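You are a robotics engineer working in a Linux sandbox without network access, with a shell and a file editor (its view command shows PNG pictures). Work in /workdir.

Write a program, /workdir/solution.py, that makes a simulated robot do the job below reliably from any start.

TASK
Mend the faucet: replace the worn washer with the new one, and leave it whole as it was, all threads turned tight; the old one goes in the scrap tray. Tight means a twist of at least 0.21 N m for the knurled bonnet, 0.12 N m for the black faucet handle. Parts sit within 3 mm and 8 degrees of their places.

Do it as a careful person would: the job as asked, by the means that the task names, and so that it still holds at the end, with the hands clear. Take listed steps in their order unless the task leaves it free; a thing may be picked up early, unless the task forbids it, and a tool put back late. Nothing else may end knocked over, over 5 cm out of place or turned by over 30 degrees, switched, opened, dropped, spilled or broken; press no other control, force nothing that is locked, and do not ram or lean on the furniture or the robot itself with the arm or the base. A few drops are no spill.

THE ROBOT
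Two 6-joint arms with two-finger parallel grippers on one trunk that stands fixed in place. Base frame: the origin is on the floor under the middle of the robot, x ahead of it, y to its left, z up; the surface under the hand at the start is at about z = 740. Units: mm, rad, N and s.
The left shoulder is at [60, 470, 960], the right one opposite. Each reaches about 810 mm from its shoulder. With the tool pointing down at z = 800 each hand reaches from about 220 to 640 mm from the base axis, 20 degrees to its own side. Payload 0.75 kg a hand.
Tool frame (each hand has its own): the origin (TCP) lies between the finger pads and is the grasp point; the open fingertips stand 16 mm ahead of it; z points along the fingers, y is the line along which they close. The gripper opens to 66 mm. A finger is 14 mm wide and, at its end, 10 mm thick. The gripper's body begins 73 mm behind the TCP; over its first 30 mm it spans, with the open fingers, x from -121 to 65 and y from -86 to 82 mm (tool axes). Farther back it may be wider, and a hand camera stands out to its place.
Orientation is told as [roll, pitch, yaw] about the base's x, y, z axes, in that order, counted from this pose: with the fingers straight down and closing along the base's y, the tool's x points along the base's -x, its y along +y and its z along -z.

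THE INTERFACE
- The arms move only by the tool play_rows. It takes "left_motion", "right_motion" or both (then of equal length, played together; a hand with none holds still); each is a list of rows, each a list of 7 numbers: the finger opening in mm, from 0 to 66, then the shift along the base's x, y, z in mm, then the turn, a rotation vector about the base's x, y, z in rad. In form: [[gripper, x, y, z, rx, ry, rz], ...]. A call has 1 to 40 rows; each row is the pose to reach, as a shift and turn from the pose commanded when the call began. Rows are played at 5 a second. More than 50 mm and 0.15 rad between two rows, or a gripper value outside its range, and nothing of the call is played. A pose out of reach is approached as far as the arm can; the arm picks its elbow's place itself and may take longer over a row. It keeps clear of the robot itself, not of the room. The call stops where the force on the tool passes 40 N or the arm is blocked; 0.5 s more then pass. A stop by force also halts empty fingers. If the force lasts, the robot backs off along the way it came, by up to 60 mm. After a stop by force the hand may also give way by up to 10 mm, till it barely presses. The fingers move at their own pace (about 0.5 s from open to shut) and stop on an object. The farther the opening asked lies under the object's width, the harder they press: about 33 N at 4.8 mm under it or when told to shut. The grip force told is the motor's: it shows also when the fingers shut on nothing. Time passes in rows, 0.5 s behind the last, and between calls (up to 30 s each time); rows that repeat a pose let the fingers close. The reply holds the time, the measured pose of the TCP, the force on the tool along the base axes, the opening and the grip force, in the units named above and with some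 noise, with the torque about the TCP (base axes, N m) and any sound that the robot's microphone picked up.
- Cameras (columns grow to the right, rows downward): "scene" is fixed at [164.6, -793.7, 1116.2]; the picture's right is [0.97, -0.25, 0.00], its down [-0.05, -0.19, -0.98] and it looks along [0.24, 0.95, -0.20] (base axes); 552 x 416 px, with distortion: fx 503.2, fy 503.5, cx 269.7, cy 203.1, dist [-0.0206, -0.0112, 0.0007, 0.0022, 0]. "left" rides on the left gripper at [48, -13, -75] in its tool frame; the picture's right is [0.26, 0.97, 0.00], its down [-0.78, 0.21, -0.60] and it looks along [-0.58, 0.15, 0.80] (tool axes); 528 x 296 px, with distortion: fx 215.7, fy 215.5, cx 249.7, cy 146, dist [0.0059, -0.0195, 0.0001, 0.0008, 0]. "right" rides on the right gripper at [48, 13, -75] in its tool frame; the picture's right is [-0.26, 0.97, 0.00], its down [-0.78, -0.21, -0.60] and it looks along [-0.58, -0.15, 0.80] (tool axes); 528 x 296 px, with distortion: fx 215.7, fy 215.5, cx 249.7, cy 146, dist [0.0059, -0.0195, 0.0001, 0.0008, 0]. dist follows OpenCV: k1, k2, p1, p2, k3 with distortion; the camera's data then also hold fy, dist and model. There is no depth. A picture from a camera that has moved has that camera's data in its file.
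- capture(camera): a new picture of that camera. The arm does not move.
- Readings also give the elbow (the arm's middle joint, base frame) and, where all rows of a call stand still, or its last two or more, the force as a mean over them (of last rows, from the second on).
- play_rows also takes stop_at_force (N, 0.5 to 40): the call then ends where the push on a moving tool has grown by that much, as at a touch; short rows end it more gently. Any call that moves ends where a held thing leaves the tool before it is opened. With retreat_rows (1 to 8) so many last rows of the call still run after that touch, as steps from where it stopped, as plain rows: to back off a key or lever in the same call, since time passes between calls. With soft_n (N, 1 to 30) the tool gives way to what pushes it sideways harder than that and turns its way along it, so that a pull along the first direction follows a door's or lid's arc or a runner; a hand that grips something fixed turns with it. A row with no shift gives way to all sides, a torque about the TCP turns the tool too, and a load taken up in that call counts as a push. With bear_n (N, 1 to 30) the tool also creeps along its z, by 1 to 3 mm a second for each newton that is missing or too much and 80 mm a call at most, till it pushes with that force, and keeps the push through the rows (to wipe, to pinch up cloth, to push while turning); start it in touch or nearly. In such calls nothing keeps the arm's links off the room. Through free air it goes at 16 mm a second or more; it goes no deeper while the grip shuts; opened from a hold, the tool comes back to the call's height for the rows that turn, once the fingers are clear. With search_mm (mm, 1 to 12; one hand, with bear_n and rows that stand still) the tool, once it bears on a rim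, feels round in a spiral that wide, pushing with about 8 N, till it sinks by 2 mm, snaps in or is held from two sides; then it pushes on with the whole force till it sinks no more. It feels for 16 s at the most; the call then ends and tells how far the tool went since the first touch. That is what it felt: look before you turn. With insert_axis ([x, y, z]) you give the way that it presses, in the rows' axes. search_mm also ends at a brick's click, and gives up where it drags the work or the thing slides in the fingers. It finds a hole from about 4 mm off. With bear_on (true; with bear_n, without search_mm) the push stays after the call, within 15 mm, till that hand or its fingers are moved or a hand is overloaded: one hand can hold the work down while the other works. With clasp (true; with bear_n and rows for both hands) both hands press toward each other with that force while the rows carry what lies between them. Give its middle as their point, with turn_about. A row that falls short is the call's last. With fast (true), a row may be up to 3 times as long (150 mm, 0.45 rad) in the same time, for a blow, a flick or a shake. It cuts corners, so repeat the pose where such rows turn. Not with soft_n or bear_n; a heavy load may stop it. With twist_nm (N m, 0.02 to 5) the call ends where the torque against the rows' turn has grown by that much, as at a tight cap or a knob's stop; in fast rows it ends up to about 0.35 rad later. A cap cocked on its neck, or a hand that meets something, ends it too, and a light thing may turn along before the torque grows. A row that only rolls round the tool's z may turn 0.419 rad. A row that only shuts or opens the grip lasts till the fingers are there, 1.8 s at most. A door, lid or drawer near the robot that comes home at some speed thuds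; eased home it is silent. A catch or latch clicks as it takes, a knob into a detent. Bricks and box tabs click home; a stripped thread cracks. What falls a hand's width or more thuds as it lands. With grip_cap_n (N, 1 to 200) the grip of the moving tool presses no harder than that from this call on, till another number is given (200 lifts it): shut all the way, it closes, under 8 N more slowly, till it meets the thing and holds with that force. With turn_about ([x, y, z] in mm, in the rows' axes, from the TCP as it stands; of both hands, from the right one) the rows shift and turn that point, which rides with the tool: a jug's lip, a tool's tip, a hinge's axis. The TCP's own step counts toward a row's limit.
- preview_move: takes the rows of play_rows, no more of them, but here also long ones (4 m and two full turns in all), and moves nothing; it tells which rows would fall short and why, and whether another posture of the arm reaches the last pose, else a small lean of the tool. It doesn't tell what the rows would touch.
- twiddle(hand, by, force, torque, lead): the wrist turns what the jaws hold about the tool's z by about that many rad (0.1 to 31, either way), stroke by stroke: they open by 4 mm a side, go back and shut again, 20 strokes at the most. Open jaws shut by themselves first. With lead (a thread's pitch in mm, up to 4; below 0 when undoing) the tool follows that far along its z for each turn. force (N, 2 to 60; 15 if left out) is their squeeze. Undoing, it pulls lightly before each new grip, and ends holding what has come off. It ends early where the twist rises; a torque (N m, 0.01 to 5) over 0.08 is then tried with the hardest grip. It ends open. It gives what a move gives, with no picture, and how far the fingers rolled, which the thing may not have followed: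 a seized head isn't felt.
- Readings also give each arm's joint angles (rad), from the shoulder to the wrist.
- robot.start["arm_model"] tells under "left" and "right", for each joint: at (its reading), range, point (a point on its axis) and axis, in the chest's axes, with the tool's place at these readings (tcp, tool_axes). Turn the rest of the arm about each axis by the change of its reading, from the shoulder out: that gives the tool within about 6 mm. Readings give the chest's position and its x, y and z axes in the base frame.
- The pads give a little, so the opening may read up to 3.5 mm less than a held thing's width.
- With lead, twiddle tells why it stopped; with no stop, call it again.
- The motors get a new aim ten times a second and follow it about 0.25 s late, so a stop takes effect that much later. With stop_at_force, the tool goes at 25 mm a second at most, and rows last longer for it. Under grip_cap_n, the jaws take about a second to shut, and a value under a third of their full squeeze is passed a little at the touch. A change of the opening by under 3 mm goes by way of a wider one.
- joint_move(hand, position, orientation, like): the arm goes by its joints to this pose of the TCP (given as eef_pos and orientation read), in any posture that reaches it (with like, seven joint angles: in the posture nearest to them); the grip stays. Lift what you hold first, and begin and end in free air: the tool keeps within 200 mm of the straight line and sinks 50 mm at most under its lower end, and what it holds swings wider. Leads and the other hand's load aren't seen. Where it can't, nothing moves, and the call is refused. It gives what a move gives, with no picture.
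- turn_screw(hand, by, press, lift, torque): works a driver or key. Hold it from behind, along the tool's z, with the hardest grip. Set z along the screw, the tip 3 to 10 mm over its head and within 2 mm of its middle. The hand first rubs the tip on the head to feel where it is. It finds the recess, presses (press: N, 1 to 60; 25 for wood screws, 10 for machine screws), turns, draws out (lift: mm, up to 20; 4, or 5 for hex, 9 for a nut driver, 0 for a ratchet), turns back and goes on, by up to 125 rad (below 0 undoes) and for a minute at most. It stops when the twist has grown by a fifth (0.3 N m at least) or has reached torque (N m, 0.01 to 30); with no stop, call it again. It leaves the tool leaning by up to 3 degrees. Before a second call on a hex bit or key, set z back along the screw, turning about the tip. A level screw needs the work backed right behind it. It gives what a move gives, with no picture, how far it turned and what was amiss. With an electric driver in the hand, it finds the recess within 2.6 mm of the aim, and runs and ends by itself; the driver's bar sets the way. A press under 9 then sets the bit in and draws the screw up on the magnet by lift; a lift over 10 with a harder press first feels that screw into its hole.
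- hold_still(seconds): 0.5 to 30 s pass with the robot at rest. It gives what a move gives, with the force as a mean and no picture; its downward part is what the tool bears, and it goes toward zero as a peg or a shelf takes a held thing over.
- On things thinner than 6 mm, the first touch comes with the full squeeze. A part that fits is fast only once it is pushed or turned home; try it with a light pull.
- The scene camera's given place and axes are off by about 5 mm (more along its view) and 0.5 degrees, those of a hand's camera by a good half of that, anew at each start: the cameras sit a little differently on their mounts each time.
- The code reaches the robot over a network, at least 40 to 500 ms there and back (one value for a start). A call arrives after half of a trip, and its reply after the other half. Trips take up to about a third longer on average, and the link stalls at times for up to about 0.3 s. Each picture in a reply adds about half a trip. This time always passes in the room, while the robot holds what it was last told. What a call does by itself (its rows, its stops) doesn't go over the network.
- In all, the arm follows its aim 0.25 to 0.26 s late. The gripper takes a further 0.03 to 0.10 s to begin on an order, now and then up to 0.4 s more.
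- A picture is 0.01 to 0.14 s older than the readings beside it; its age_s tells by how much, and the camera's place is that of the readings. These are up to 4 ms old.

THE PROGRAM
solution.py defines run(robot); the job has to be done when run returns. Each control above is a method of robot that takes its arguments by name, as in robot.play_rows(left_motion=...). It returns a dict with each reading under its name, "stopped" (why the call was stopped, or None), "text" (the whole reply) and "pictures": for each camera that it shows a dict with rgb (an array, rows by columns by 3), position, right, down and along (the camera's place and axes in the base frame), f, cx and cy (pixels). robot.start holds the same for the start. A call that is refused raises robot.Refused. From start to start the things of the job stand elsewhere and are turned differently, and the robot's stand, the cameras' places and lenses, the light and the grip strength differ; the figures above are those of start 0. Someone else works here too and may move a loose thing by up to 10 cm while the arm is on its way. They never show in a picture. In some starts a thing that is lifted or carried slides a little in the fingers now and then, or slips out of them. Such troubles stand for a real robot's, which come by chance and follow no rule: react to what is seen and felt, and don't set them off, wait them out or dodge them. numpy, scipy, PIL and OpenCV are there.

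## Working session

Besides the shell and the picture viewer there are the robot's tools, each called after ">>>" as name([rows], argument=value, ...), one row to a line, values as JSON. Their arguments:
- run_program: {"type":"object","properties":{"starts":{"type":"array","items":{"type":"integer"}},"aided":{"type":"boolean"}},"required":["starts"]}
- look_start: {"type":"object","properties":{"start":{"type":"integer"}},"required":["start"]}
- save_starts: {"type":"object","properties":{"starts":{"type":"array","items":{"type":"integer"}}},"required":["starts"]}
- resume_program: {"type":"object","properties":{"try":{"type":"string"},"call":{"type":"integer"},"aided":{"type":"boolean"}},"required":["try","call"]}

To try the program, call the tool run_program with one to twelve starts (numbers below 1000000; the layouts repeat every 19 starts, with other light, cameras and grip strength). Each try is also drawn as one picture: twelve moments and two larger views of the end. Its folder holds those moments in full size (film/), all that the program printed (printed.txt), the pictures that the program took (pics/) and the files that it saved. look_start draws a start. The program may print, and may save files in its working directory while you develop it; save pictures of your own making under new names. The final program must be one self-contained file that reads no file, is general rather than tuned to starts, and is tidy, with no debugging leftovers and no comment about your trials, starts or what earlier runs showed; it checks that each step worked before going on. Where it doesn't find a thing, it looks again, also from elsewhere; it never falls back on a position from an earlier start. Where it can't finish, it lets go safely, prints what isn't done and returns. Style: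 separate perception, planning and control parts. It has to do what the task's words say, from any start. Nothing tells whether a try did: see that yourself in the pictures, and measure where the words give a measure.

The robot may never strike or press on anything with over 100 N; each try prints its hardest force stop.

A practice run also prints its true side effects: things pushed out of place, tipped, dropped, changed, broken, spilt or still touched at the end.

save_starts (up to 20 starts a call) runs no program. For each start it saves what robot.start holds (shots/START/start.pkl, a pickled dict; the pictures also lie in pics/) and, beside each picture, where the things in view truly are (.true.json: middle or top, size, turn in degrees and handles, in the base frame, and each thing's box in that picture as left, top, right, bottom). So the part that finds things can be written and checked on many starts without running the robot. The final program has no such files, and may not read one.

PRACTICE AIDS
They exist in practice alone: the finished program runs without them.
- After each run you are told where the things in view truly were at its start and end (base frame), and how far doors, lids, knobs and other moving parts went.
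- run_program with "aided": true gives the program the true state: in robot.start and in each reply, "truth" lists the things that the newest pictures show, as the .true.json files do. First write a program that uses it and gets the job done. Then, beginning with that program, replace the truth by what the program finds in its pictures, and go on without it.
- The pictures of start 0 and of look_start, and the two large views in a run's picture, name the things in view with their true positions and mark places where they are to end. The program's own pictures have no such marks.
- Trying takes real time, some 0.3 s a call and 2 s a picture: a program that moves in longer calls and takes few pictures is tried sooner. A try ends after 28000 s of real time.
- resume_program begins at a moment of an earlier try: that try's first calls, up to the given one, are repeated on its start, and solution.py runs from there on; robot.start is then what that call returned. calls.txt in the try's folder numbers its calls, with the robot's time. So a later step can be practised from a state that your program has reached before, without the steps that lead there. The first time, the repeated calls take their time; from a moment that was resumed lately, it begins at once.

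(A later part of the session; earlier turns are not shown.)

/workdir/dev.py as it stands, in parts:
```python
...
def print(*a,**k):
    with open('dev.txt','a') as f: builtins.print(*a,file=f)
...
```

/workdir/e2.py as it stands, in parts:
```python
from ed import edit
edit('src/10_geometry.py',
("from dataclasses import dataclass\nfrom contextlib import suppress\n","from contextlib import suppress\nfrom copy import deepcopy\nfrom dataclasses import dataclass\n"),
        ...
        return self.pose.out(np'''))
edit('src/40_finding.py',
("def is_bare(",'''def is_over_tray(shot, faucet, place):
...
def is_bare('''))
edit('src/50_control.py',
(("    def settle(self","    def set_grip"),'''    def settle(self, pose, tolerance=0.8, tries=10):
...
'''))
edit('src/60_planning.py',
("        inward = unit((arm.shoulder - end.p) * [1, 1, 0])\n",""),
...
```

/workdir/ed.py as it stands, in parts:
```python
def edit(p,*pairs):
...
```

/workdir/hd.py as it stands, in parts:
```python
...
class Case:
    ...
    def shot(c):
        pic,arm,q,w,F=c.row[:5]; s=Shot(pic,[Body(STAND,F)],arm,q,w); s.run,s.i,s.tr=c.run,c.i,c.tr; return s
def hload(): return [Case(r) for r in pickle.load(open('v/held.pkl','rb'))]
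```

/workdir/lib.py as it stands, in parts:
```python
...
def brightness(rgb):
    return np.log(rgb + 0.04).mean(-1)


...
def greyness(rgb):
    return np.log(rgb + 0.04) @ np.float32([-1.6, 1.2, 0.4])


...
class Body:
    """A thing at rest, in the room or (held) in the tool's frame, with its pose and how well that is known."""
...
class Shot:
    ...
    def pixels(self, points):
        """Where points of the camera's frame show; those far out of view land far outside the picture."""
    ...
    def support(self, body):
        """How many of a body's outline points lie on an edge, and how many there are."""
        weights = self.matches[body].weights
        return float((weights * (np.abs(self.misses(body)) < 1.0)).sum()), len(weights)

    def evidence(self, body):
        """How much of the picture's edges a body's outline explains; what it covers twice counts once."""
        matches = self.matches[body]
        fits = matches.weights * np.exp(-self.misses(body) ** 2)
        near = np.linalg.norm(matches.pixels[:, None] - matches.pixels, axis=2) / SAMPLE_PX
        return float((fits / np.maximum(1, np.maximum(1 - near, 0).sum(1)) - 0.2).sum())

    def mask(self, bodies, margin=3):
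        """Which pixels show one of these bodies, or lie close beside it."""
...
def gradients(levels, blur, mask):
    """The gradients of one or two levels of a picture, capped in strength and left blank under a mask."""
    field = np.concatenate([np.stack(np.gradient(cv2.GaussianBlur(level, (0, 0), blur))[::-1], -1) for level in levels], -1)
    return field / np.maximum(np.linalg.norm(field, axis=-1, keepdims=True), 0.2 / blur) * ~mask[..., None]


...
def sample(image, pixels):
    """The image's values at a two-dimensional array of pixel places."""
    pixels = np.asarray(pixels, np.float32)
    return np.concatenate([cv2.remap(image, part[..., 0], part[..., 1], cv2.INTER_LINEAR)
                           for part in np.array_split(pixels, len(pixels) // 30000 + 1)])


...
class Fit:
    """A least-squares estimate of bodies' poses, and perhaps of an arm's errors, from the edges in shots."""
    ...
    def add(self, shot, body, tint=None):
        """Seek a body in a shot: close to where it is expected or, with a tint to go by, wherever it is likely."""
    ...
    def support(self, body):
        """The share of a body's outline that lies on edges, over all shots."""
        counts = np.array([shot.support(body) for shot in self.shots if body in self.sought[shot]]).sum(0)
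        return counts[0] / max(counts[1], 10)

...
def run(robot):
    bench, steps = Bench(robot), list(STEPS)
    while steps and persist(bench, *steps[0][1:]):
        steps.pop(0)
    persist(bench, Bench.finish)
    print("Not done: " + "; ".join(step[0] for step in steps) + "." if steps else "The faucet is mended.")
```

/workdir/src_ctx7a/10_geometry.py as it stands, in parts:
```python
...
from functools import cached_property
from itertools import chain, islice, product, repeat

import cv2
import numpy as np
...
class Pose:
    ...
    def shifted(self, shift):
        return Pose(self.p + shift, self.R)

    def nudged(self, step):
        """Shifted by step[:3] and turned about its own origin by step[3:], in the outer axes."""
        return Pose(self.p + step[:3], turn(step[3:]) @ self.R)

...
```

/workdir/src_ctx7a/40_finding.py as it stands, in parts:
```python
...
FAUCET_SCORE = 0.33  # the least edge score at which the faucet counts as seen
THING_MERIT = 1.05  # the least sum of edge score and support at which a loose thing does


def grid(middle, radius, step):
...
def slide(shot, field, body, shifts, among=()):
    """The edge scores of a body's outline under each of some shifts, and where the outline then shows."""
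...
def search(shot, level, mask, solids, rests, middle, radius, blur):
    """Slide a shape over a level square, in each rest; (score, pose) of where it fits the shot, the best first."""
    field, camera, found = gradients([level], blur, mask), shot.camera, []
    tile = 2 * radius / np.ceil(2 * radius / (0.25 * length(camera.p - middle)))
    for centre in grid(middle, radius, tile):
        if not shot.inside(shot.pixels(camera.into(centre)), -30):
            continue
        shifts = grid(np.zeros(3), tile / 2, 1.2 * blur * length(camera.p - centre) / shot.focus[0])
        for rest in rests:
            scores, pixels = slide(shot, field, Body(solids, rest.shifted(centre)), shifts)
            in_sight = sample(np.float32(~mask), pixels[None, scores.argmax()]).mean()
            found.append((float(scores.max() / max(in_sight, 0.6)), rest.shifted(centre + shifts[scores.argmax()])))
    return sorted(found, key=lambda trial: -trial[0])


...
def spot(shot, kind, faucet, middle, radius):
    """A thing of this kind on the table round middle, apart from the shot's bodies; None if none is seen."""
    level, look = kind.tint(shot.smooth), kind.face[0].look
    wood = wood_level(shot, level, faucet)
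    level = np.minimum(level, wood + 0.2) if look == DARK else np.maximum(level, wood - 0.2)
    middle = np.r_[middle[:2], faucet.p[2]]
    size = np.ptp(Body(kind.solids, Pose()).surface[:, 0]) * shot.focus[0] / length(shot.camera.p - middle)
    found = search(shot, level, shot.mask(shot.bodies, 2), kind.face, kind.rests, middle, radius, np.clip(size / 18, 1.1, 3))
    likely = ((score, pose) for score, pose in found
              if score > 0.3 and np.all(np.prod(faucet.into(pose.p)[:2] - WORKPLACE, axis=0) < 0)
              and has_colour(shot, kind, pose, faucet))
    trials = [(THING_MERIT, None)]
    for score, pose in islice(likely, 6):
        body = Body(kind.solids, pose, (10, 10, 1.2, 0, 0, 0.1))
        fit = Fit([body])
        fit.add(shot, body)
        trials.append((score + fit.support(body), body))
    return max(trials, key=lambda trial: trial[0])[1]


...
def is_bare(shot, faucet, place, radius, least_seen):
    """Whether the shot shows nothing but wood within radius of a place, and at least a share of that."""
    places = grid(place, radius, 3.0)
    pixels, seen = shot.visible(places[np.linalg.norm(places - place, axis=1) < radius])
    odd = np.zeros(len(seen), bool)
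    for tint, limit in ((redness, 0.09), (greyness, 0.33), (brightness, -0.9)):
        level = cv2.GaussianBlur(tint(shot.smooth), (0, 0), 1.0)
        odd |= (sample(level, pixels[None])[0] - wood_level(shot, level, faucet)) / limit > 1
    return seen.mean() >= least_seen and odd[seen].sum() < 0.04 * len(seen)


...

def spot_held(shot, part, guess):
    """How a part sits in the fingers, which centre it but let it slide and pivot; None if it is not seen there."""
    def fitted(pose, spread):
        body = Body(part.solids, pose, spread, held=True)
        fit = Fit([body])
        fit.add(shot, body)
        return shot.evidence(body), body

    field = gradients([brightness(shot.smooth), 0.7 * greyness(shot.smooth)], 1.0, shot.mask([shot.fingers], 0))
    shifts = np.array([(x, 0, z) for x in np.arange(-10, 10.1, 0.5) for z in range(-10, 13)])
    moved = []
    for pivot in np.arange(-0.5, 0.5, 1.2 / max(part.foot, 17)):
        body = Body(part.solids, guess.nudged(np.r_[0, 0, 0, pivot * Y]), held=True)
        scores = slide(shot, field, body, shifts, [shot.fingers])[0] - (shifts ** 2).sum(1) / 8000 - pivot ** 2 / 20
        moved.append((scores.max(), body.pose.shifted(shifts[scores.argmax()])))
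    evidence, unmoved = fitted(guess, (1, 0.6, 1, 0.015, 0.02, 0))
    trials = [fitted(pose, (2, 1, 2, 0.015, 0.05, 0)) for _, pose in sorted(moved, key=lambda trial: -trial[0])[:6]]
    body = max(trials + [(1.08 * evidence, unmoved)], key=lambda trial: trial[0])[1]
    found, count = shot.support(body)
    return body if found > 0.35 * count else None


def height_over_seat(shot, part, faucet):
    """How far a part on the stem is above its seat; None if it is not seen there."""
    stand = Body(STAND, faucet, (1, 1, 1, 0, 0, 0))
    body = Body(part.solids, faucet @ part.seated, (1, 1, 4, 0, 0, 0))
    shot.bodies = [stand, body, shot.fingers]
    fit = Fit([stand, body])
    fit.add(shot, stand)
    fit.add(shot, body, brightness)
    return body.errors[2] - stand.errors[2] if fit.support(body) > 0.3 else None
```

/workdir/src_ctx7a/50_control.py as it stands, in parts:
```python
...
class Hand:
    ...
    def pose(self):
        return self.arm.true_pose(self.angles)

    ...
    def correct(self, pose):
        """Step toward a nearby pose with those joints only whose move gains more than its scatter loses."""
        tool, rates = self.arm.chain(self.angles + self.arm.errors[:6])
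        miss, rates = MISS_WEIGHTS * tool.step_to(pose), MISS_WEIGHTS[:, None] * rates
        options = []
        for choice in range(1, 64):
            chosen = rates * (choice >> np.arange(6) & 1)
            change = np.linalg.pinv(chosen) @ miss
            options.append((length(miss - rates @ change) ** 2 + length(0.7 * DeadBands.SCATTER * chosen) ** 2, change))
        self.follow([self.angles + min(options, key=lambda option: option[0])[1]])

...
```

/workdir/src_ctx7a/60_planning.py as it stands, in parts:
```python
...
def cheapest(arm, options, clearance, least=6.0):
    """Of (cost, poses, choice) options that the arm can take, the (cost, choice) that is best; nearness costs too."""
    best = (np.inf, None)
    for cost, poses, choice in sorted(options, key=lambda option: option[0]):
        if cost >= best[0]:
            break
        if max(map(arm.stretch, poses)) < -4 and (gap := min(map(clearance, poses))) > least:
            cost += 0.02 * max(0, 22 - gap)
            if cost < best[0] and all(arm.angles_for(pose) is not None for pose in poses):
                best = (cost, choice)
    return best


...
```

```bash
cd /workdir; cat ed.py; python - <<'E'
from ed import edit
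edit('src/40_finding.py',
(('def spot_held(','def height_over_seat'),'''def spot_held(shot, part, guess):
    """How a part sits in the fingers, which centre it but let it slide and pivot; None if it is not seen there."""
    def fitted(pose, spread, head_start=0):
        body = Body(part.solids, pose, spread, held=True)
        Fit([body]).add(shot, body)
        return shot.evidence(body) + head_start, body

    def slid(cant, pivot):
        body = Body(part.solids, guess.nudged(np.r_[0, 0, 0, cant, pivot, 0]), held=True)
        scores = slide(shot, field, body, shifts, [shot.fingers])[0] - (shifts ** 2).sum(1) / 16000 - pivot ** 2 / 20
        return scores.max(), body.pose.shifted(shifts[scores.argmax()])

    field = gradients([brightness(shot.smooth), 0.7 * greyness(shot.smooth)], 1.0, shot.mask([]))
    shifts = np.array([(x, 0, z) for x in np.arange(-10, 10.1, 0.5) for z in range(-10, 19)])
    trials = [fitted(guess, (1, 0.6, 1, 0.015, 0.02, 0), head_start=7)]
    for cant in (0, 0.03, -0.03):
        moved = sorted((slid(cant, pivot) for pivot in np.arange(-0.5, 0.5, 1.2 / max(part.foot, 17))), key=score_of)
        trials += [fitted(pose, (2, 1, 2, 0.02, 0.05, 0)) for _, pose in moved[-6:]]
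        body = max(trials, key=score_of)[1]
        found, count = shot.support(body)
        if found > 0.6 * count:
            break
    return body if found > 0.45 * count else None


'''),
('''THING_MERIT = 1.05  # the least sum of edge score and support at which a loose thing does
''','''THING_MERIT = 1.05  # the least sum of edge score and support at which a loose thing does
score_of = itemgetter(0)
'''),
('return sorted(found, key=lambda trial: -trial[0])','return sorted(found, key=score_of, reverse=True)'),
('return max(trials, key=lambda trial: trial[0])[1]','return max(trials, key=score_of)[1]'),
('''    odd = np.zeros(len(seen), bool)
''','''    seen &= sample(np.float32(shot.mask([body for body in shot.bodies if body.held], 8)), pixels[None])[0] == 0
    odd = np.zeros(len(seen), bool)
'''))
edit('src/10_geometry.py',('from itertools import chain, islice, product, repeat\n','from itertools import chain, islice, product, repeat\nfrom operator import itemgetter\n'))
edit('src/60_planning.py',('sorted(options, key=lambda option: option[0])','sorted(options, key=score_of)'))
edit('src/50_control.py',('min(options, key=lambda option: option[0])','min(options, key=score_of)'))
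E
python build.py; cat > t49.py <<'E'
from hd import *
import time
for c in hload():
    if (c.run[2]+c.run[9:],c.i) in [('831',119),('831',123),('615',100),('824',385),('820',125),('63',114),('822',379),('66',388)]:
        s=c.shot(); t=time.time(); b=spot_held(s,c.k,c.g); print(c.run,c.i,b and (b.pose.p,np.degrees(b.pose.R[:2,2]),np.round(s.support(b))),'%.1fs'%(time.time()-t))
E
OMP_NUM_THREADS=1 timeout 300 python t49.py
```

```text
def edit(p,*pairs):
    s=open(p).read()
    for a,b in pairs:
        if isinstance(a,tuple):
            i=s.index(a[0]); j=s.index(a[1],i) if a[1] else len(s); s=s[:i]+b+s[j:]
        else:
            assert a in s,(p,a); s=s.replace(a,b)
    open(p,'w').write(s)
018_start31 119 (array([  2.51,   0.21, -40.46]), array([-14.74,   1.77]), array([168., 218.])) 3.9s
018_start31 123 (array([  3.34,   0.26, -35.47]), array([-9.78,  2.82]), array([170., 212.])) 4.7s
018_start24 385 (array([ 1.54,  0.04, 11.37]), array([17.59, -0.09]), array([44., 71.])) 1.0s
018_start22 379 (array([ 1.81, -0.23, 13.72]), array([-29.64,  -0.11]), array([39., 51.])) 0.6s
018_start20 125 (array([ 0.53,  0.44, 24.56]), array([ 0.09, -0.19]), array([103., 122.])) 0.8s
016_start3 114 (array([  0.65,   0.2 , -40.37]), array([0.59, 0.25]), array([146., 190.])) 2.4s
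016_start6 388 (array([ 1.18, -0.06, 14.1 ]), array([-15.92,  -0.14]), array([50., 57.])) 0.7s
016_start15 100 (array([ 11.17,   0.04, -33.12]), array([7.13, 0.55]), array([143., 201.])) 2.6s
```

```bash
cd /workdir && ls && wc -l src/*
```

```text
ba0.py
build.py
common.py
dev.py
dev_load.py
devbase.py
dims.json
dims.py
ds.py
e1.py
e2.py
ed.py
edge0.py
ev.py
f.sh
fit0.py
fric.py
hd.py
held.py
kin0.py
lay.py
lc.py
lg.sh
lib.py
lib_ctx2.py
lint.py
mont.py
off.py
old_parts.py
pics
plot.py
pv.py
runs
shots
solution.py
src
src_ctx2
src_ctx4a
src_ctx5a
src_ctx5b
src_ctx7a
start0
t1.py
t10.py
t11.py
t12.py
t13.py
t14.py
t15.py
t16.py
t17.py
t18.py
t19.py
t2.py
t20.py
t21.py
t22.py
t23.py
t24.py
t25.py
t26.py
t27.py
t28.py
t29.py
t3.py
t30.py
t31.py
t32.py
t33.py
t34.py
t35.py
t36.py
t37.py
t38.py
t39.py
t4.py
t40.py
t41.py
t42.py
t43.py
t44.py
t45.py
t46.py
t47.py
t48.py
t49.py
t5.py
t6.py
t7.py
t8.py
t9.py
v
x0.py
x1.py
x2.py
x3.py
x4.py
x5.py
x6.py
x7.py
x8.py
  198 src/10_geometry.py
  177 src/20_shapes.py
  131 src/25_parts.py
  308 src/30_vision.py
  150 src/40_finding.py
  204 src/50_control.py
  228 src/60_planning.py
  421 src/70_skills.py
   82 src/80_job.py
 1899 total
```

```bash
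cd /workdir && cat src/10_geometry* src/20_shapes* src/25_parts*
```

```text
"""Mend a beer faucet: take off handle and bonnet, change the washer, screw all tight again.

The arms' readings are several degrees off and their joints stick, so the program first
calibrates a hand against the faucet's known shape, then does every grasp and insertion
from fresh pictures, with a servo that learns each joint's dead band.

Parts of the file: geometry, shapes, perception, control, planning, the job.
Units: mm, rad, N and s, in the base frame unless something else is said.
"""
from contextlib import suppress
from copy import deepcopy
from dataclasses import dataclass
from functools import cached_property
from itertools import chain, islice, product, repeat
from operator import itemgetter

import cv2
import numpy as np
from scipy.spatial import ConvexHull

# =====================================================================================
# Geometry
# =====================================================================================

X, Y, Z = np.eye(3)
TOOL_DOWN = np.diag([-1.0, 1.0, -1.0])  # the tool's axes at roll = pitch = yaw = 0


class Trouble(Exception):
    """A step has not worked."""


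def unit(vector):
    return vector / (np.linalg.norm(vector, axis=-1, keepdims=True) + 1e-12)


def length(vector):
    return float(np.linalg.norm(vector))


def turn(vector):
    """The rotation matrix of a rotation vector."""
    return cv2.Rodrigues(np.asarray(vector, float))[0]


def turn_vector(matrix):
    """The rotation vector of a rotation matrix."""
    sine = 0.5 * np.array([matrix[2, 1] - matrix[1, 2], matrix[0, 2] - matrix[2, 0], matrix[1, 0] - matrix[0, 1]])
    angle = np.arctan2(length(sine), 0.5 * (np.trace(matrix) - 1))
    return unit(sine) * angle if angle < 3 else cv2.Rodrigues(matrix)[0].ravel()


def wrap(angle):
    return (angle + np.pi) % (2 * np.pi) - np.pi


class Pose:
    """A place p and the axes R (as columns) of one frame in another."""

    def __init__(self, p=(0, 0, 0), R=np.eye(3)):
        self.p = np.array(p, float)
        self.R = np.array(R, float)

    def __matmul__(self, other):
        return Pose(self.p + self.R @ other.p, self.R @ other.R)

    def inverse(self):
        return Pose(-self.R.T @ self.p, self.R.T)

    def out(self, points):
        """Points of this frame, told in the outer one."""
        return np.asarray(points, float) @ self.R.T + self.p

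    def into(self, points):
        """Points of the outer frame, told in this one."""
        return (np.asarray(points, float) - self.p) @ self.R

    def shifted(self, shift):
        return Pose(self.p + shift, self.R)

    def nudged(self, step):
        """Shifted by step[:3] and turned about its own origin by step[3:], in the outer axes."""
        return Pose(self.p + step[:3], turn(step[3:]) @ self.R)

    def step_to(self, other):
        return np.r_[other.p - self.p, turn_vector(other.R @ self.R.T)]

    @property
    def tilt(self):
        """The angle between its z and the outer z."""
        return float(np.arccos(np.clip(self.R[2, 2], -1, 1)))

    @property
    def yaw(self):
        return float(np.arctan2(self.R[1, 0], self.R[0, 0]))


def upright(place, yaw=0.0):
    return Pose(place, turn(yaw * Z))


def tool_pose(place, yaw=0.0, lean=0.0):
    """The tool pointing down, its camera looking toward yaw; lean swings the fingers that way too."""
    return Pose(place, turn(yaw * Z) @ turn(-lean * Y) @ TOOL_DOWN)


class Arm:
    """An arm's chain of six joints, with the errors of its readings as far as they are known."""

    JOINTS = [0, 1, 3, 4, 5, 6]  # the readings hold a seventh joint that does not move
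    OFFSET_SPREAD = [0.015, 0.015, 0.02, 0.05, 0.05, 0.06]
    MOUNT_SPREAD = [3.5, 3.5, 3.5, 0.006, 0.006, 0.006]

    def __init__(self, model, chest, camera):
        self.points = chest.out(np.array(model["point"])[self.JOINTS])
        self.axes = unit(np.array(model["axis"])[self.JOINTS] @ chest.R.T)
        self.home = np.array(model["at"])[self.JOINTS]
        self.limits = np.array(model["range"])[self.JOINTS]
        self.tool = chest @ Pose(model["tcp"], nearest_rotation(np.array(model["tool_axes"]).T))
        self.shoulder, elbow, wrist = self.points[[1, 2, 4]]
        self.upper, self.fore = length(elbow - self.shoulder), length(wrist - elbow)
        self.wrist = self.tool.into(wrist)
        self.told_mount = self.tool.inverse() @ camera
        self.errors = np.zeros(12)  # six joint offsets, then the camera's shift and turn on the tool
        self.spread = np.r_[self.OFFSET_SPREAD, self.MOUNT_SPREAD]

    @property
    def mount(self):
        return self.told_mount.nudged(self.errors[6:])

    def chain(self, angles):
        """The tool's pose at these joint angles, and its shift and turn per radian of each joint."""
        R, shift = np.eye(3), np.zeros(3)
        axes, points = np.empty((6, 3)), np.empty((6, 3))
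        for k, (axis, point, angle) in enumerate(zip(self.axes, self.points, angles - self.home)):
            axes[k], points[k] = R @ axis, R @ point + shift
            R = R @ turn(axis * angle)
            shift = points[k] - R @ point
        tool = Pose(shift, R) @ self.tool
        return tool, np.c_[np.cross(axes, tool.p - points), axes].T

    def solve(self, pose, seed):
        """The joint angles next to seed at which the chain ends in pose; None if there are none."""
        angles = np.array(seed, float)
        for _ in range(40):
            tool, rates = self.chain(angles)
            miss = tool.step_to(pose)
            if length(miss[:3]) < 0.01 and length(miss[3:]) < 1e-4:
                return angles
            step = np.linalg.solve(rates, miss)
            angles += step * min(1.0, 0.3 / np.abs(step).max())
        return None

    def true_pose(self, angles):
        return self.chain(angles + self.errors[:6])[0]

    def swivel(self, angle):
        """The motion of everything that the arm carries when its first joint turns by this angle."""
        R = turn(angle * self.axes[0])
        return Pose(self.points[0] - R @ self.points[0], R)

    def stretch(self, pose):
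        """How far the wrist is from the shoulder with the tool at pose, less the most that it can be."""
        return length(pose.out(self.wrist) - self.shoulder) - self.upper - self.fore

    def angles_for(self, pose, seed=None):
        """The readings at which the tool truly is at pose, elbow up; None where it does not reach."""
        if self.stretch(pose) > -1.0:
            return None
        angles = self.solve(pose, self.seed(pose) if seed is None else seed + self.errors[:6])
        if angles is None:
            return None
        angles -= self.errors[:6]
        inside = np.all((angles > self.limits[:, 0] + 0.05) & (angles < self.limits[:, 1] - 0.05))
        return angles if inside and angles[4] > 0.2 else None

    def bearing(self, place):
        """The direction from the shoulder to a place, seen from above."""
        return float(np.arctan2(*(place - self.shoulder)[1::-1]))

    def inward(self, place):
        """The level direction from a place toward the shoulder."""
        return unit((self.shoulder - place) * [1, 1, 0])

    def seed(self, pose):
        """Rough joint angles for a pose: the home posture, swung round to it."""
        swing = wrap(self.bearing(pose.out(self.wrist)) - self.bearing(self.points[4]))
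        roll = wrap(Pose(R=pose.R @ TOOL_DOWN).yaw - Pose(R=self.tool.R @ TOOL_DOWN).yaw - swing)
        angles = self.home + [swing * np.sign(self.axes[0, 2]), 0, 0, 0, -0.4, roll * np.sign(self.axes[5, 2])]
        angles[5] = wrap(angles[5])
        return angles


def nearest_rotation(matrix):
    left, _, right = np.linalg.svd(matrix)
    return left @ right


# =====================================================================================
# Shapes
# =====================================================================================
# A solid can hide points from an eye and give its outline as points, tangents and outward
# directions. Its "look" tells how the outline shows: DARK or BRIGHT against what lies
# behind it, EITHER, or None where the solid only hides other things.

DARK, BRIGHT, EITHER = 1, -1, 0
SKIN = 0.3  # a solid hides only what lies this far behind its surface
SURFACE_MM = 7.0  # spacing of the points that stand for a solid's surface


def spaced(start, end, step):
    count = max(1, int(round(length(end - start) / step)))
    return start + ((np.arange(count) + 0.5) / count)[:, None] * (end - start)


def gathered(pieces):
    """Join (points, tangents, outward) pieces, in which a single direction stands for all points."""
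    if not pieces:
        return np.zeros((3, 0, 3))
    return [np.concatenate([np.broadcast_to(piece[k], piece[0].shape) for piece in pieces]) for k in range(3)]


class Hull:
    """The convex hull of some corners."""

    def __init__(self, corners, look=None):
        self.corners, self.look = np.array(corners, float), look
        self.middle = self.corners.mean(0)
        hull = ConvexHull(self.corners)
        self.planes, self.triangles = hull.equations, self.corners[hull.simplices]
        self.edges = [(*np.sort(np.delete(hull.simplices[face], k)), face, other)
                      for face, others in enumerate(hull.neighbors)
                      for k, other in enumerate(others)
                      if face < other and self.planes[face, :3] @ self.planes[other, :3] < 0.9999]
        self.edges.sort()

    def hides(self, eye, points):
        start = self.planes[:, :3] @ eye + self.planes[:, 3] + SKIN
        rate = (points - eye) @ self.planes[:, :3].T + 1e-12
        cross = -start / rate
        return np.where(rate < 0, cross, 0).max(1, initial=0) < np.where(rate > 0, cross, 1).min(1, initial=1)

    def outline(self, eye, step):
        facing = self.planes[:, :3] @ eye + self.planes[:, 3] > 0
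        return gathered([(spaced(self.corners[a], self.corners[b], step), unit(self.corners[b] - self.corners[a]),
                          self.planes[face, :3] + self.planes[other, :3])
                         for a, b, face, other in self.edges if facing[face] != facing[other]])

    @cached_property
    def surface(self):
        lines = [spaced(start, start + (c - b) * length(start - a) / length(b - a), SURFACE_MM)
                 for a, b, c in self.triangles for start in spaced(a, b, SURFACE_MM)]
        return np.concatenate([self.corners] + lines)


def box(low, high, look=None):
    return Hull([(x, y, z) for x in (low[0], high[0]) for y in (low[1], high[1]) for z in (low[2], high[2])], look)


class Lathe:
    """A convex turned shape: (radius, height) pairs along the z of a frame.

    The outline of an end that is joined to another solid is left out. With creases, the
    rings show also where they lie in front of the shape.
    """

    def __init__(self, profile, look=None, frame=Pose(), joined=(), creases=False):
        self.profile, self.look, self.frame = np.array(profile, float), look, frame
        self.joined, self.creases = joined, creases
        self.middle = frame.out(self.profile[:, 1].mean() * Z)
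        slopes = np.diff(self.profile, axis=0)
        self.normals = unit(np.r_[[(0, -1)], np.c_[slopes[:, 1], -slopes[:, 0]], [(0, 1)]])

    def hides(self, eye, points):
        eye = self.frame.into(eye)
        ray = self.frame.into(points) - eye + 1e-9
        hidden = np.zeros(len(ray), bool)
        bottom, top = self.profile[0, 1] + SKIN, self.profile[-1, 1] - SKIN
        for (r0, h0), (r1, h1) in zip(self.profile[:-1], self.profile[1:]):
            ends = np.clip((np.array([[max(h0, bottom)], [min(h1, top)]]) - eye[2]) / ray[:, 2], 0, 1)
            near, far = ends.min(0), ends.max(0)
            flare = (r1 - r0) / (h1 - h0)
            radius = r0 - SKIN + flare * (eye[2] - h0)
            a = ray[:, 0] ** 2 + ray[:, 1] ** 2 - (flare * ray[:, 2]) ** 2 + 1e-12
            b = ray[:, :2] @ eye[:2] - radius * flare * ray[:, 2]
            along = np.array([near, far, np.clip(-b / a, near, far)])
            hidden |= (far > near) & ((a * along ** 2 + 2 * b * along).min(0) + eye[:2] @ eye[:2] < radius ** 2)
        return hidden

    def outline(self, eye, step):
        eye = self.frame.into(eye)
        bearing, pieces = np.arctan2(eye[1], eye[0]), []
        for k, (radius, height) in enumerate(self.profile):
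            if k in self.joined:
                continue
            radial = circle(radius, step)
            points = radius * radial + height * Z
            below, above = [normal[0] * radial + normal[1] * Z for normal in self.normals[k:k + 2]]
            facing = [((eye - points) * normals).sum(1) > 0 for normals in (below, above)]
            edge = facing[0] | facing[1] if self.creases else facing[0] ^ facing[1]
            pieces.append((points[edge], np.cross(Z, radial[edge]), (below + above)[edge]))
        for (r0, h0), (r1, h1), normal in zip(self.profile[:-1], self.profile[1:], self.normals[1:]):
            cosine = (r0 - (eye[2] - h0) * normal[1] / normal[0]) / (length(eye[:2]) + 1e-9)
            for side in (-1, 1) if abs(cosine) < 1 else ():
                radial = turn((bearing + side * np.arccos(cosine)) * Z)[:, 0]
                start, end = r0 * radial + h0 * Z, r1 * radial + h1 * Z
                pieces.append((spaced(start, end, step), unit(end - start), normal[0] * radial + normal[1] * Z))
        points, tangents, outward = gathered(pieces)
        return self.frame.out(points), tangents @ self.frame.R.T, outward @ self.frame.R.T

    @cached_property
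    def surface(self):
        between = [spaced(a, b, SURFACE_MM) for a, b in zip(self.profile, self.profile[1:])]
        rings = [radius * circle(radius, SURFACE_MM) + height * Z for radius, height in np.vstack([self.profile] + between)]
        return self.frame.out(np.concatenate(rings))


class Ring(Lathe):
    """A turned shape with a hole through it, which is narrowest at two (radius, height) rims."""

    def __init__(self, profile, rims, frame):
        super().__init__(profile, EITHER, frame, creases=True)
        self.rims = rims

    def hides(self, eye, points):
        start, ends = self.frame.into(eye), self.frame.into(points)
        through = np.ones(len(points), bool)
        for radius, height in self.rims:
            along = np.clip((height - start[2]) / (ends[:, 2:] - start[2] + 1e-9), 0, 1)
            through &= np.linalg.norm((start + along * (ends - start))[:, :2], axis=1) < radius + SKIN
        return super().hides(eye, points) & ~through

    def outline(self, eye, step):
        rims = [(circle(radius, step) @ self.frame.R.T, radius, self.frame.out(height * Z)) for radius, height in self.rims]
        return gathered([super().outline(eye, step)] +
                        [(middle + radius * radial, np.cross(self.frame.R[:, 2], radial), -radial)
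                         for radial, radius, middle in rims])


def circle(radius, step):
    angles = np.linspace(0, 2 * np.pi, max(8, int(2 * np.pi * radius / step)), endpoint=False)
    return np.c_[np.cos(angles), np.sin(angles), np.zeros_like(angles)]


class Marking:
    """A line that shows in pictures, but has no bulk."""

    surface = np.zeros((0, 3))

    def hides(self, eye, points):
        return np.zeros(len(points), bool)


class Edge(Marking):
    """A stretch, from one share to another, of the straight edge between two corners."""

    def __init__(self, start, end, outward, look, shares=(0, 1)):
        self.start, self.end = (np.array(start) + share * np.subtract(end, start) for share in shares)
        self.middle, self.outward, self.look = (self.start + self.end) / 2, np.array(outward, float), look

    def outline(self, eye, step):
        return gathered([(spaced(self.start, self.end, step), unit(self.end - self.start), self.outward)])


class Rim(Marking):
    """A circle on a level face, such as a hole's mouth; look is that of its inside."""

    def __init__(self, radius, middle, look):
        self.radius, self.middle, self.look = radius, np.array(middle, float), look

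    def outline(self, eye, step):
        radial = circle(self.radius, step)
        return gathered([(self.middle + self.radius * radial, np.cross(Z, radial), radial)] * int(eye[2] > self.middle[2]))


# The faucet's frame has its origin on the table under the stem, and x from the spout to the
# back.

LEVEL_AXIS = Pose((0, 0, 85), turn(np.pi / 2 * Y))
TABLE_Z, STEM_TOP = 740.0, 156.0
STAND = [
    box((0, -50, 0), (100, 50, 4), DARK),  # the plate
    box((59, -30, 3), (70, 30, 119), DARK),  # the upright
    *[Rim(3.7, (x, y, 5), BRIGHT) for x in (10, 90) for y in (-40, 40)],  # screws
    Lathe([(12, -15), (12, 35.6)], EITHER, LEVEL_AXIS, joined=(0, 1)),  # the body
    Lathe([(16, 35.6), (16, 47.6)], EITHER, LEVEL_AXIS, joined=(1,)),  # the collar
    Lathe([(15, 47.6), (24, 57), (24, 59)], EITHER, LEVEL_AXIS, joined=(0,)),  # the flange
    Lathe([(10.8, 70), (10.8, 106.5)], EITHER, LEVEL_AXIS, joined=(0,)),  # the shank
    Hull([(x, y, z) for y in (-7, 7) for x, z in [(-47, 40), (-33, 36), (-36, 78), (-15, 90), (-15, 72)]]),  # the spout
    Lathe([(10.5, 85), (10.5, 112)]),  # the neck
    Lathe([(4.1, 112), (4.1, STEM_TOP)], EITHER, joined=(0,)),  # the stem
]
LEAFLET_NEAREST, LEAFLET_HEIGHT = 135.0, 280.0
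WORKPLACE = np.array([(-240, -295), (LEAFLET_NEAREST, 345)])  # the corners of the table's part where things are sought
TRUNK_FRONT, TRUNK_TOP = 175.0, 890.0  # of the robot's own beam, in the base frame
FINGERTIP = 16.0  # how far the fingertips stand ahead of the TCP


# Tints are measures of a colour in which a thing stands out from the wooden table.
def brightness(rgb):
    return np.log(rgb + 0.04).mean(-1)


def redness(rgb):
    return np.log(rgb + 0.04) @ np.float32([1, -1, 0])


def greyness(rgb):
    return np.log(rgb + 0.04) @ np.float32([-1.6, 1.2, 0.4])


def dullness(rgb):
    return -np.log(np.maximum(rgb[..., 0] - rgb[..., 2], 0) + 0.08)


# Colours, as the ranges by which tints exceed those of the wood.
STEEL = {dullness: (0.25, 4), greyness: (0.0, 0.95), redness: (-0.38, 0.0)}
WHITE = {greyness: (0.2, 0.95), redness: (-0.38, -0.04)}
BLACK, BROWN, RED = {brightness: (-4, -0.55)}, {brightness: (-2, -0.1), greyness: (-0.6, 0.35)}, {redness: (0.4, 4)}


def handle_solids(z=0.0):
    frame = Pose(z * Z)
    return [Lathe([(11.5, -68), (11.5, -50.3)], EITHER, frame),  # the brass ferrule
            Lathe([(10.6, -50), (13.8, 0)], DARK, frame, joined=(1,)),
            Lathe([(13.7, -1.5), (13.8, 0), (13, 3.2), (8, 7)], EITHER, frame, joined=(0,))]  # the glossy top


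def bonnet_solids(z=0.0):
    return [Ring([(14.65, -9.75), (14.5, 6.9), (13.8, 9.75)], [(11.8, -9.75), (5.3, 9.3)], Pose(z * Z))]


def washer_solids(top):
    return [Ring([(10.2, -4), (top, 4)], [(4.6, -2.5), (5.1, 2.9)], Pose())]


@dataclass(eq=False)
class Kind:
    """A kind of loose thing."""

    name: str
    solids: list
    face: list  # the outline by which it is sought
    tint: object  # the tint in which it has that outline
    colour: dict
    patch: np.ndarray  # points at which it has that colour
    rests: list  # the poses that it can have at a place on the table


@dataclass(eq=False)
class Part(Kind):
    """A part of the faucet. Its frame has its origin on its axis, where the fingers pinch it."""

    foot: float  # how far its foot is under its origin
    seat: float  # the height of its foot on the faucet
    grip: float  # the height of the TCP over its foot
    width: float  # the opening that the fingers read on it
    hollow: float = 0.0  # how far the stem goes into it before meeting its narrow hole
    thread: float = 0.0  # how far it rises as it is screwed off
    twist: float = 0.0  # the torque with which it is tightened

    @property
    def height(self):
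        return self.foot + max(solid.surface[:, 2].max(initial=0) for solid in self.solids)

    @property
    def seated(self):
        return Pose((self.seat + self.foot) * Z)


def turned_round(count, period):
    return [upright((0, 0, 0), period * k / count) for k in range(count)]


TRAY_WALLS = [box((side * 51, -41, 0), (side * 54, 41, 22), EITHER) for side in (-1, 1)] + [
    box((-54, side * 38, 0), (54, side * 41, 22), EITHER) for side in (-1, 1)]
TRAY = Kind("scrap tray", TRAY_WALLS, [box((-54, -41, 0), (54, 41, 22), BRIGHT)], redness, RED,
            30 * circle(30, 6) + 10 * Z, turned_round(14, np.pi))
HANDLE = Part("handle", handle_solids(), [Lathe([(10.6, -50), (13.8, 0), (10, 6)], DARK)], brightness, BLACK,
              5 * circle(5, 2) - 25 * Z, [Pose(68 * Z)], foot=68, seat=140, grip=35, width=26.4, thread=4.7, twist=0.36)
BONNET = Part("bonnet", bonnet_solids(), [Rim(14.2, 9.75 * Z, BRIGHT)], dullness, STEEL, 10 * circle(10, 2) + 9.75 * Z,
              [Pose(9.75 * Z)], foot=9.75, seat=104, grip=17, width=28.3, hollow=14, thread=3.8, twist=0.42)
WORN_WASHER = Part("worn washer", washer_solids(9.9), [Lathe([(10, -4), (10, 4)], DARK)], brightness, BROWN,
                   7.5 * circle(7.5, 2) + 4 * Z, [Pose(4 * Z)], foot=4, seat=112, grip=17, width=18.5)
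NEW_WASHER = Part("new washer", washer_solids(10.17), [Lathe([(10, -4), (10, 4)], BRIGHT)], greyness, WHITE,
                  WORN_WASHER.patch, [Pose(4 * Z), Pose(16 * Z)], foot=4, seat=112, grip=16.5, width=18.5)
WHOLE_FAUCET = STAND + bonnet_solids(BONNET.seated.p[2]) + handle_solids(HANDLE.seated.p[2])


def finger_solids(opening):
    """Both fingers in the tool's frame, with those of their edges that show well to the hand's camera."""
    solids = []
    for side in (-1, 1):
        def placed(corners):
            return (np.array(corners) + opening / 2 * Y) * [1, side, 1]

        near_tip, far_tip = tip = placed([(9.2, 0.55, 15.3), (-0.3, -0.06, 13.5)])
        near_waist, far_waist, _ = waist = placed([(16.05, 16.7, -20), (-12.4, 3.36, -20), (18.5, 1, -20)])
        root = placed([(-19, 3, -45), (-13, 2, -55), (30, 5, -50), (26, 22, -48), (-8, 18, -55)])
        drum = placed([(x, y, z) for y in (9, 50) for x, z in [(30, -50), (38, -63), (30, -72), (-15, -72), (-13, -55)]])
        solids += [Hull(np.r_[tip, waist]), Hull(np.r_[waist, root]), Hull(drum),
                   Edge(near_tip, near_waist, (1, side, 1), DARK, (0.08, 0.8)), Edge(near_tip, far_tip, Z, DARK),
                   Edge(far_tip, far_waist, (-1, -side, 0), DARK, (0.1, 1))]
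    return solids
```

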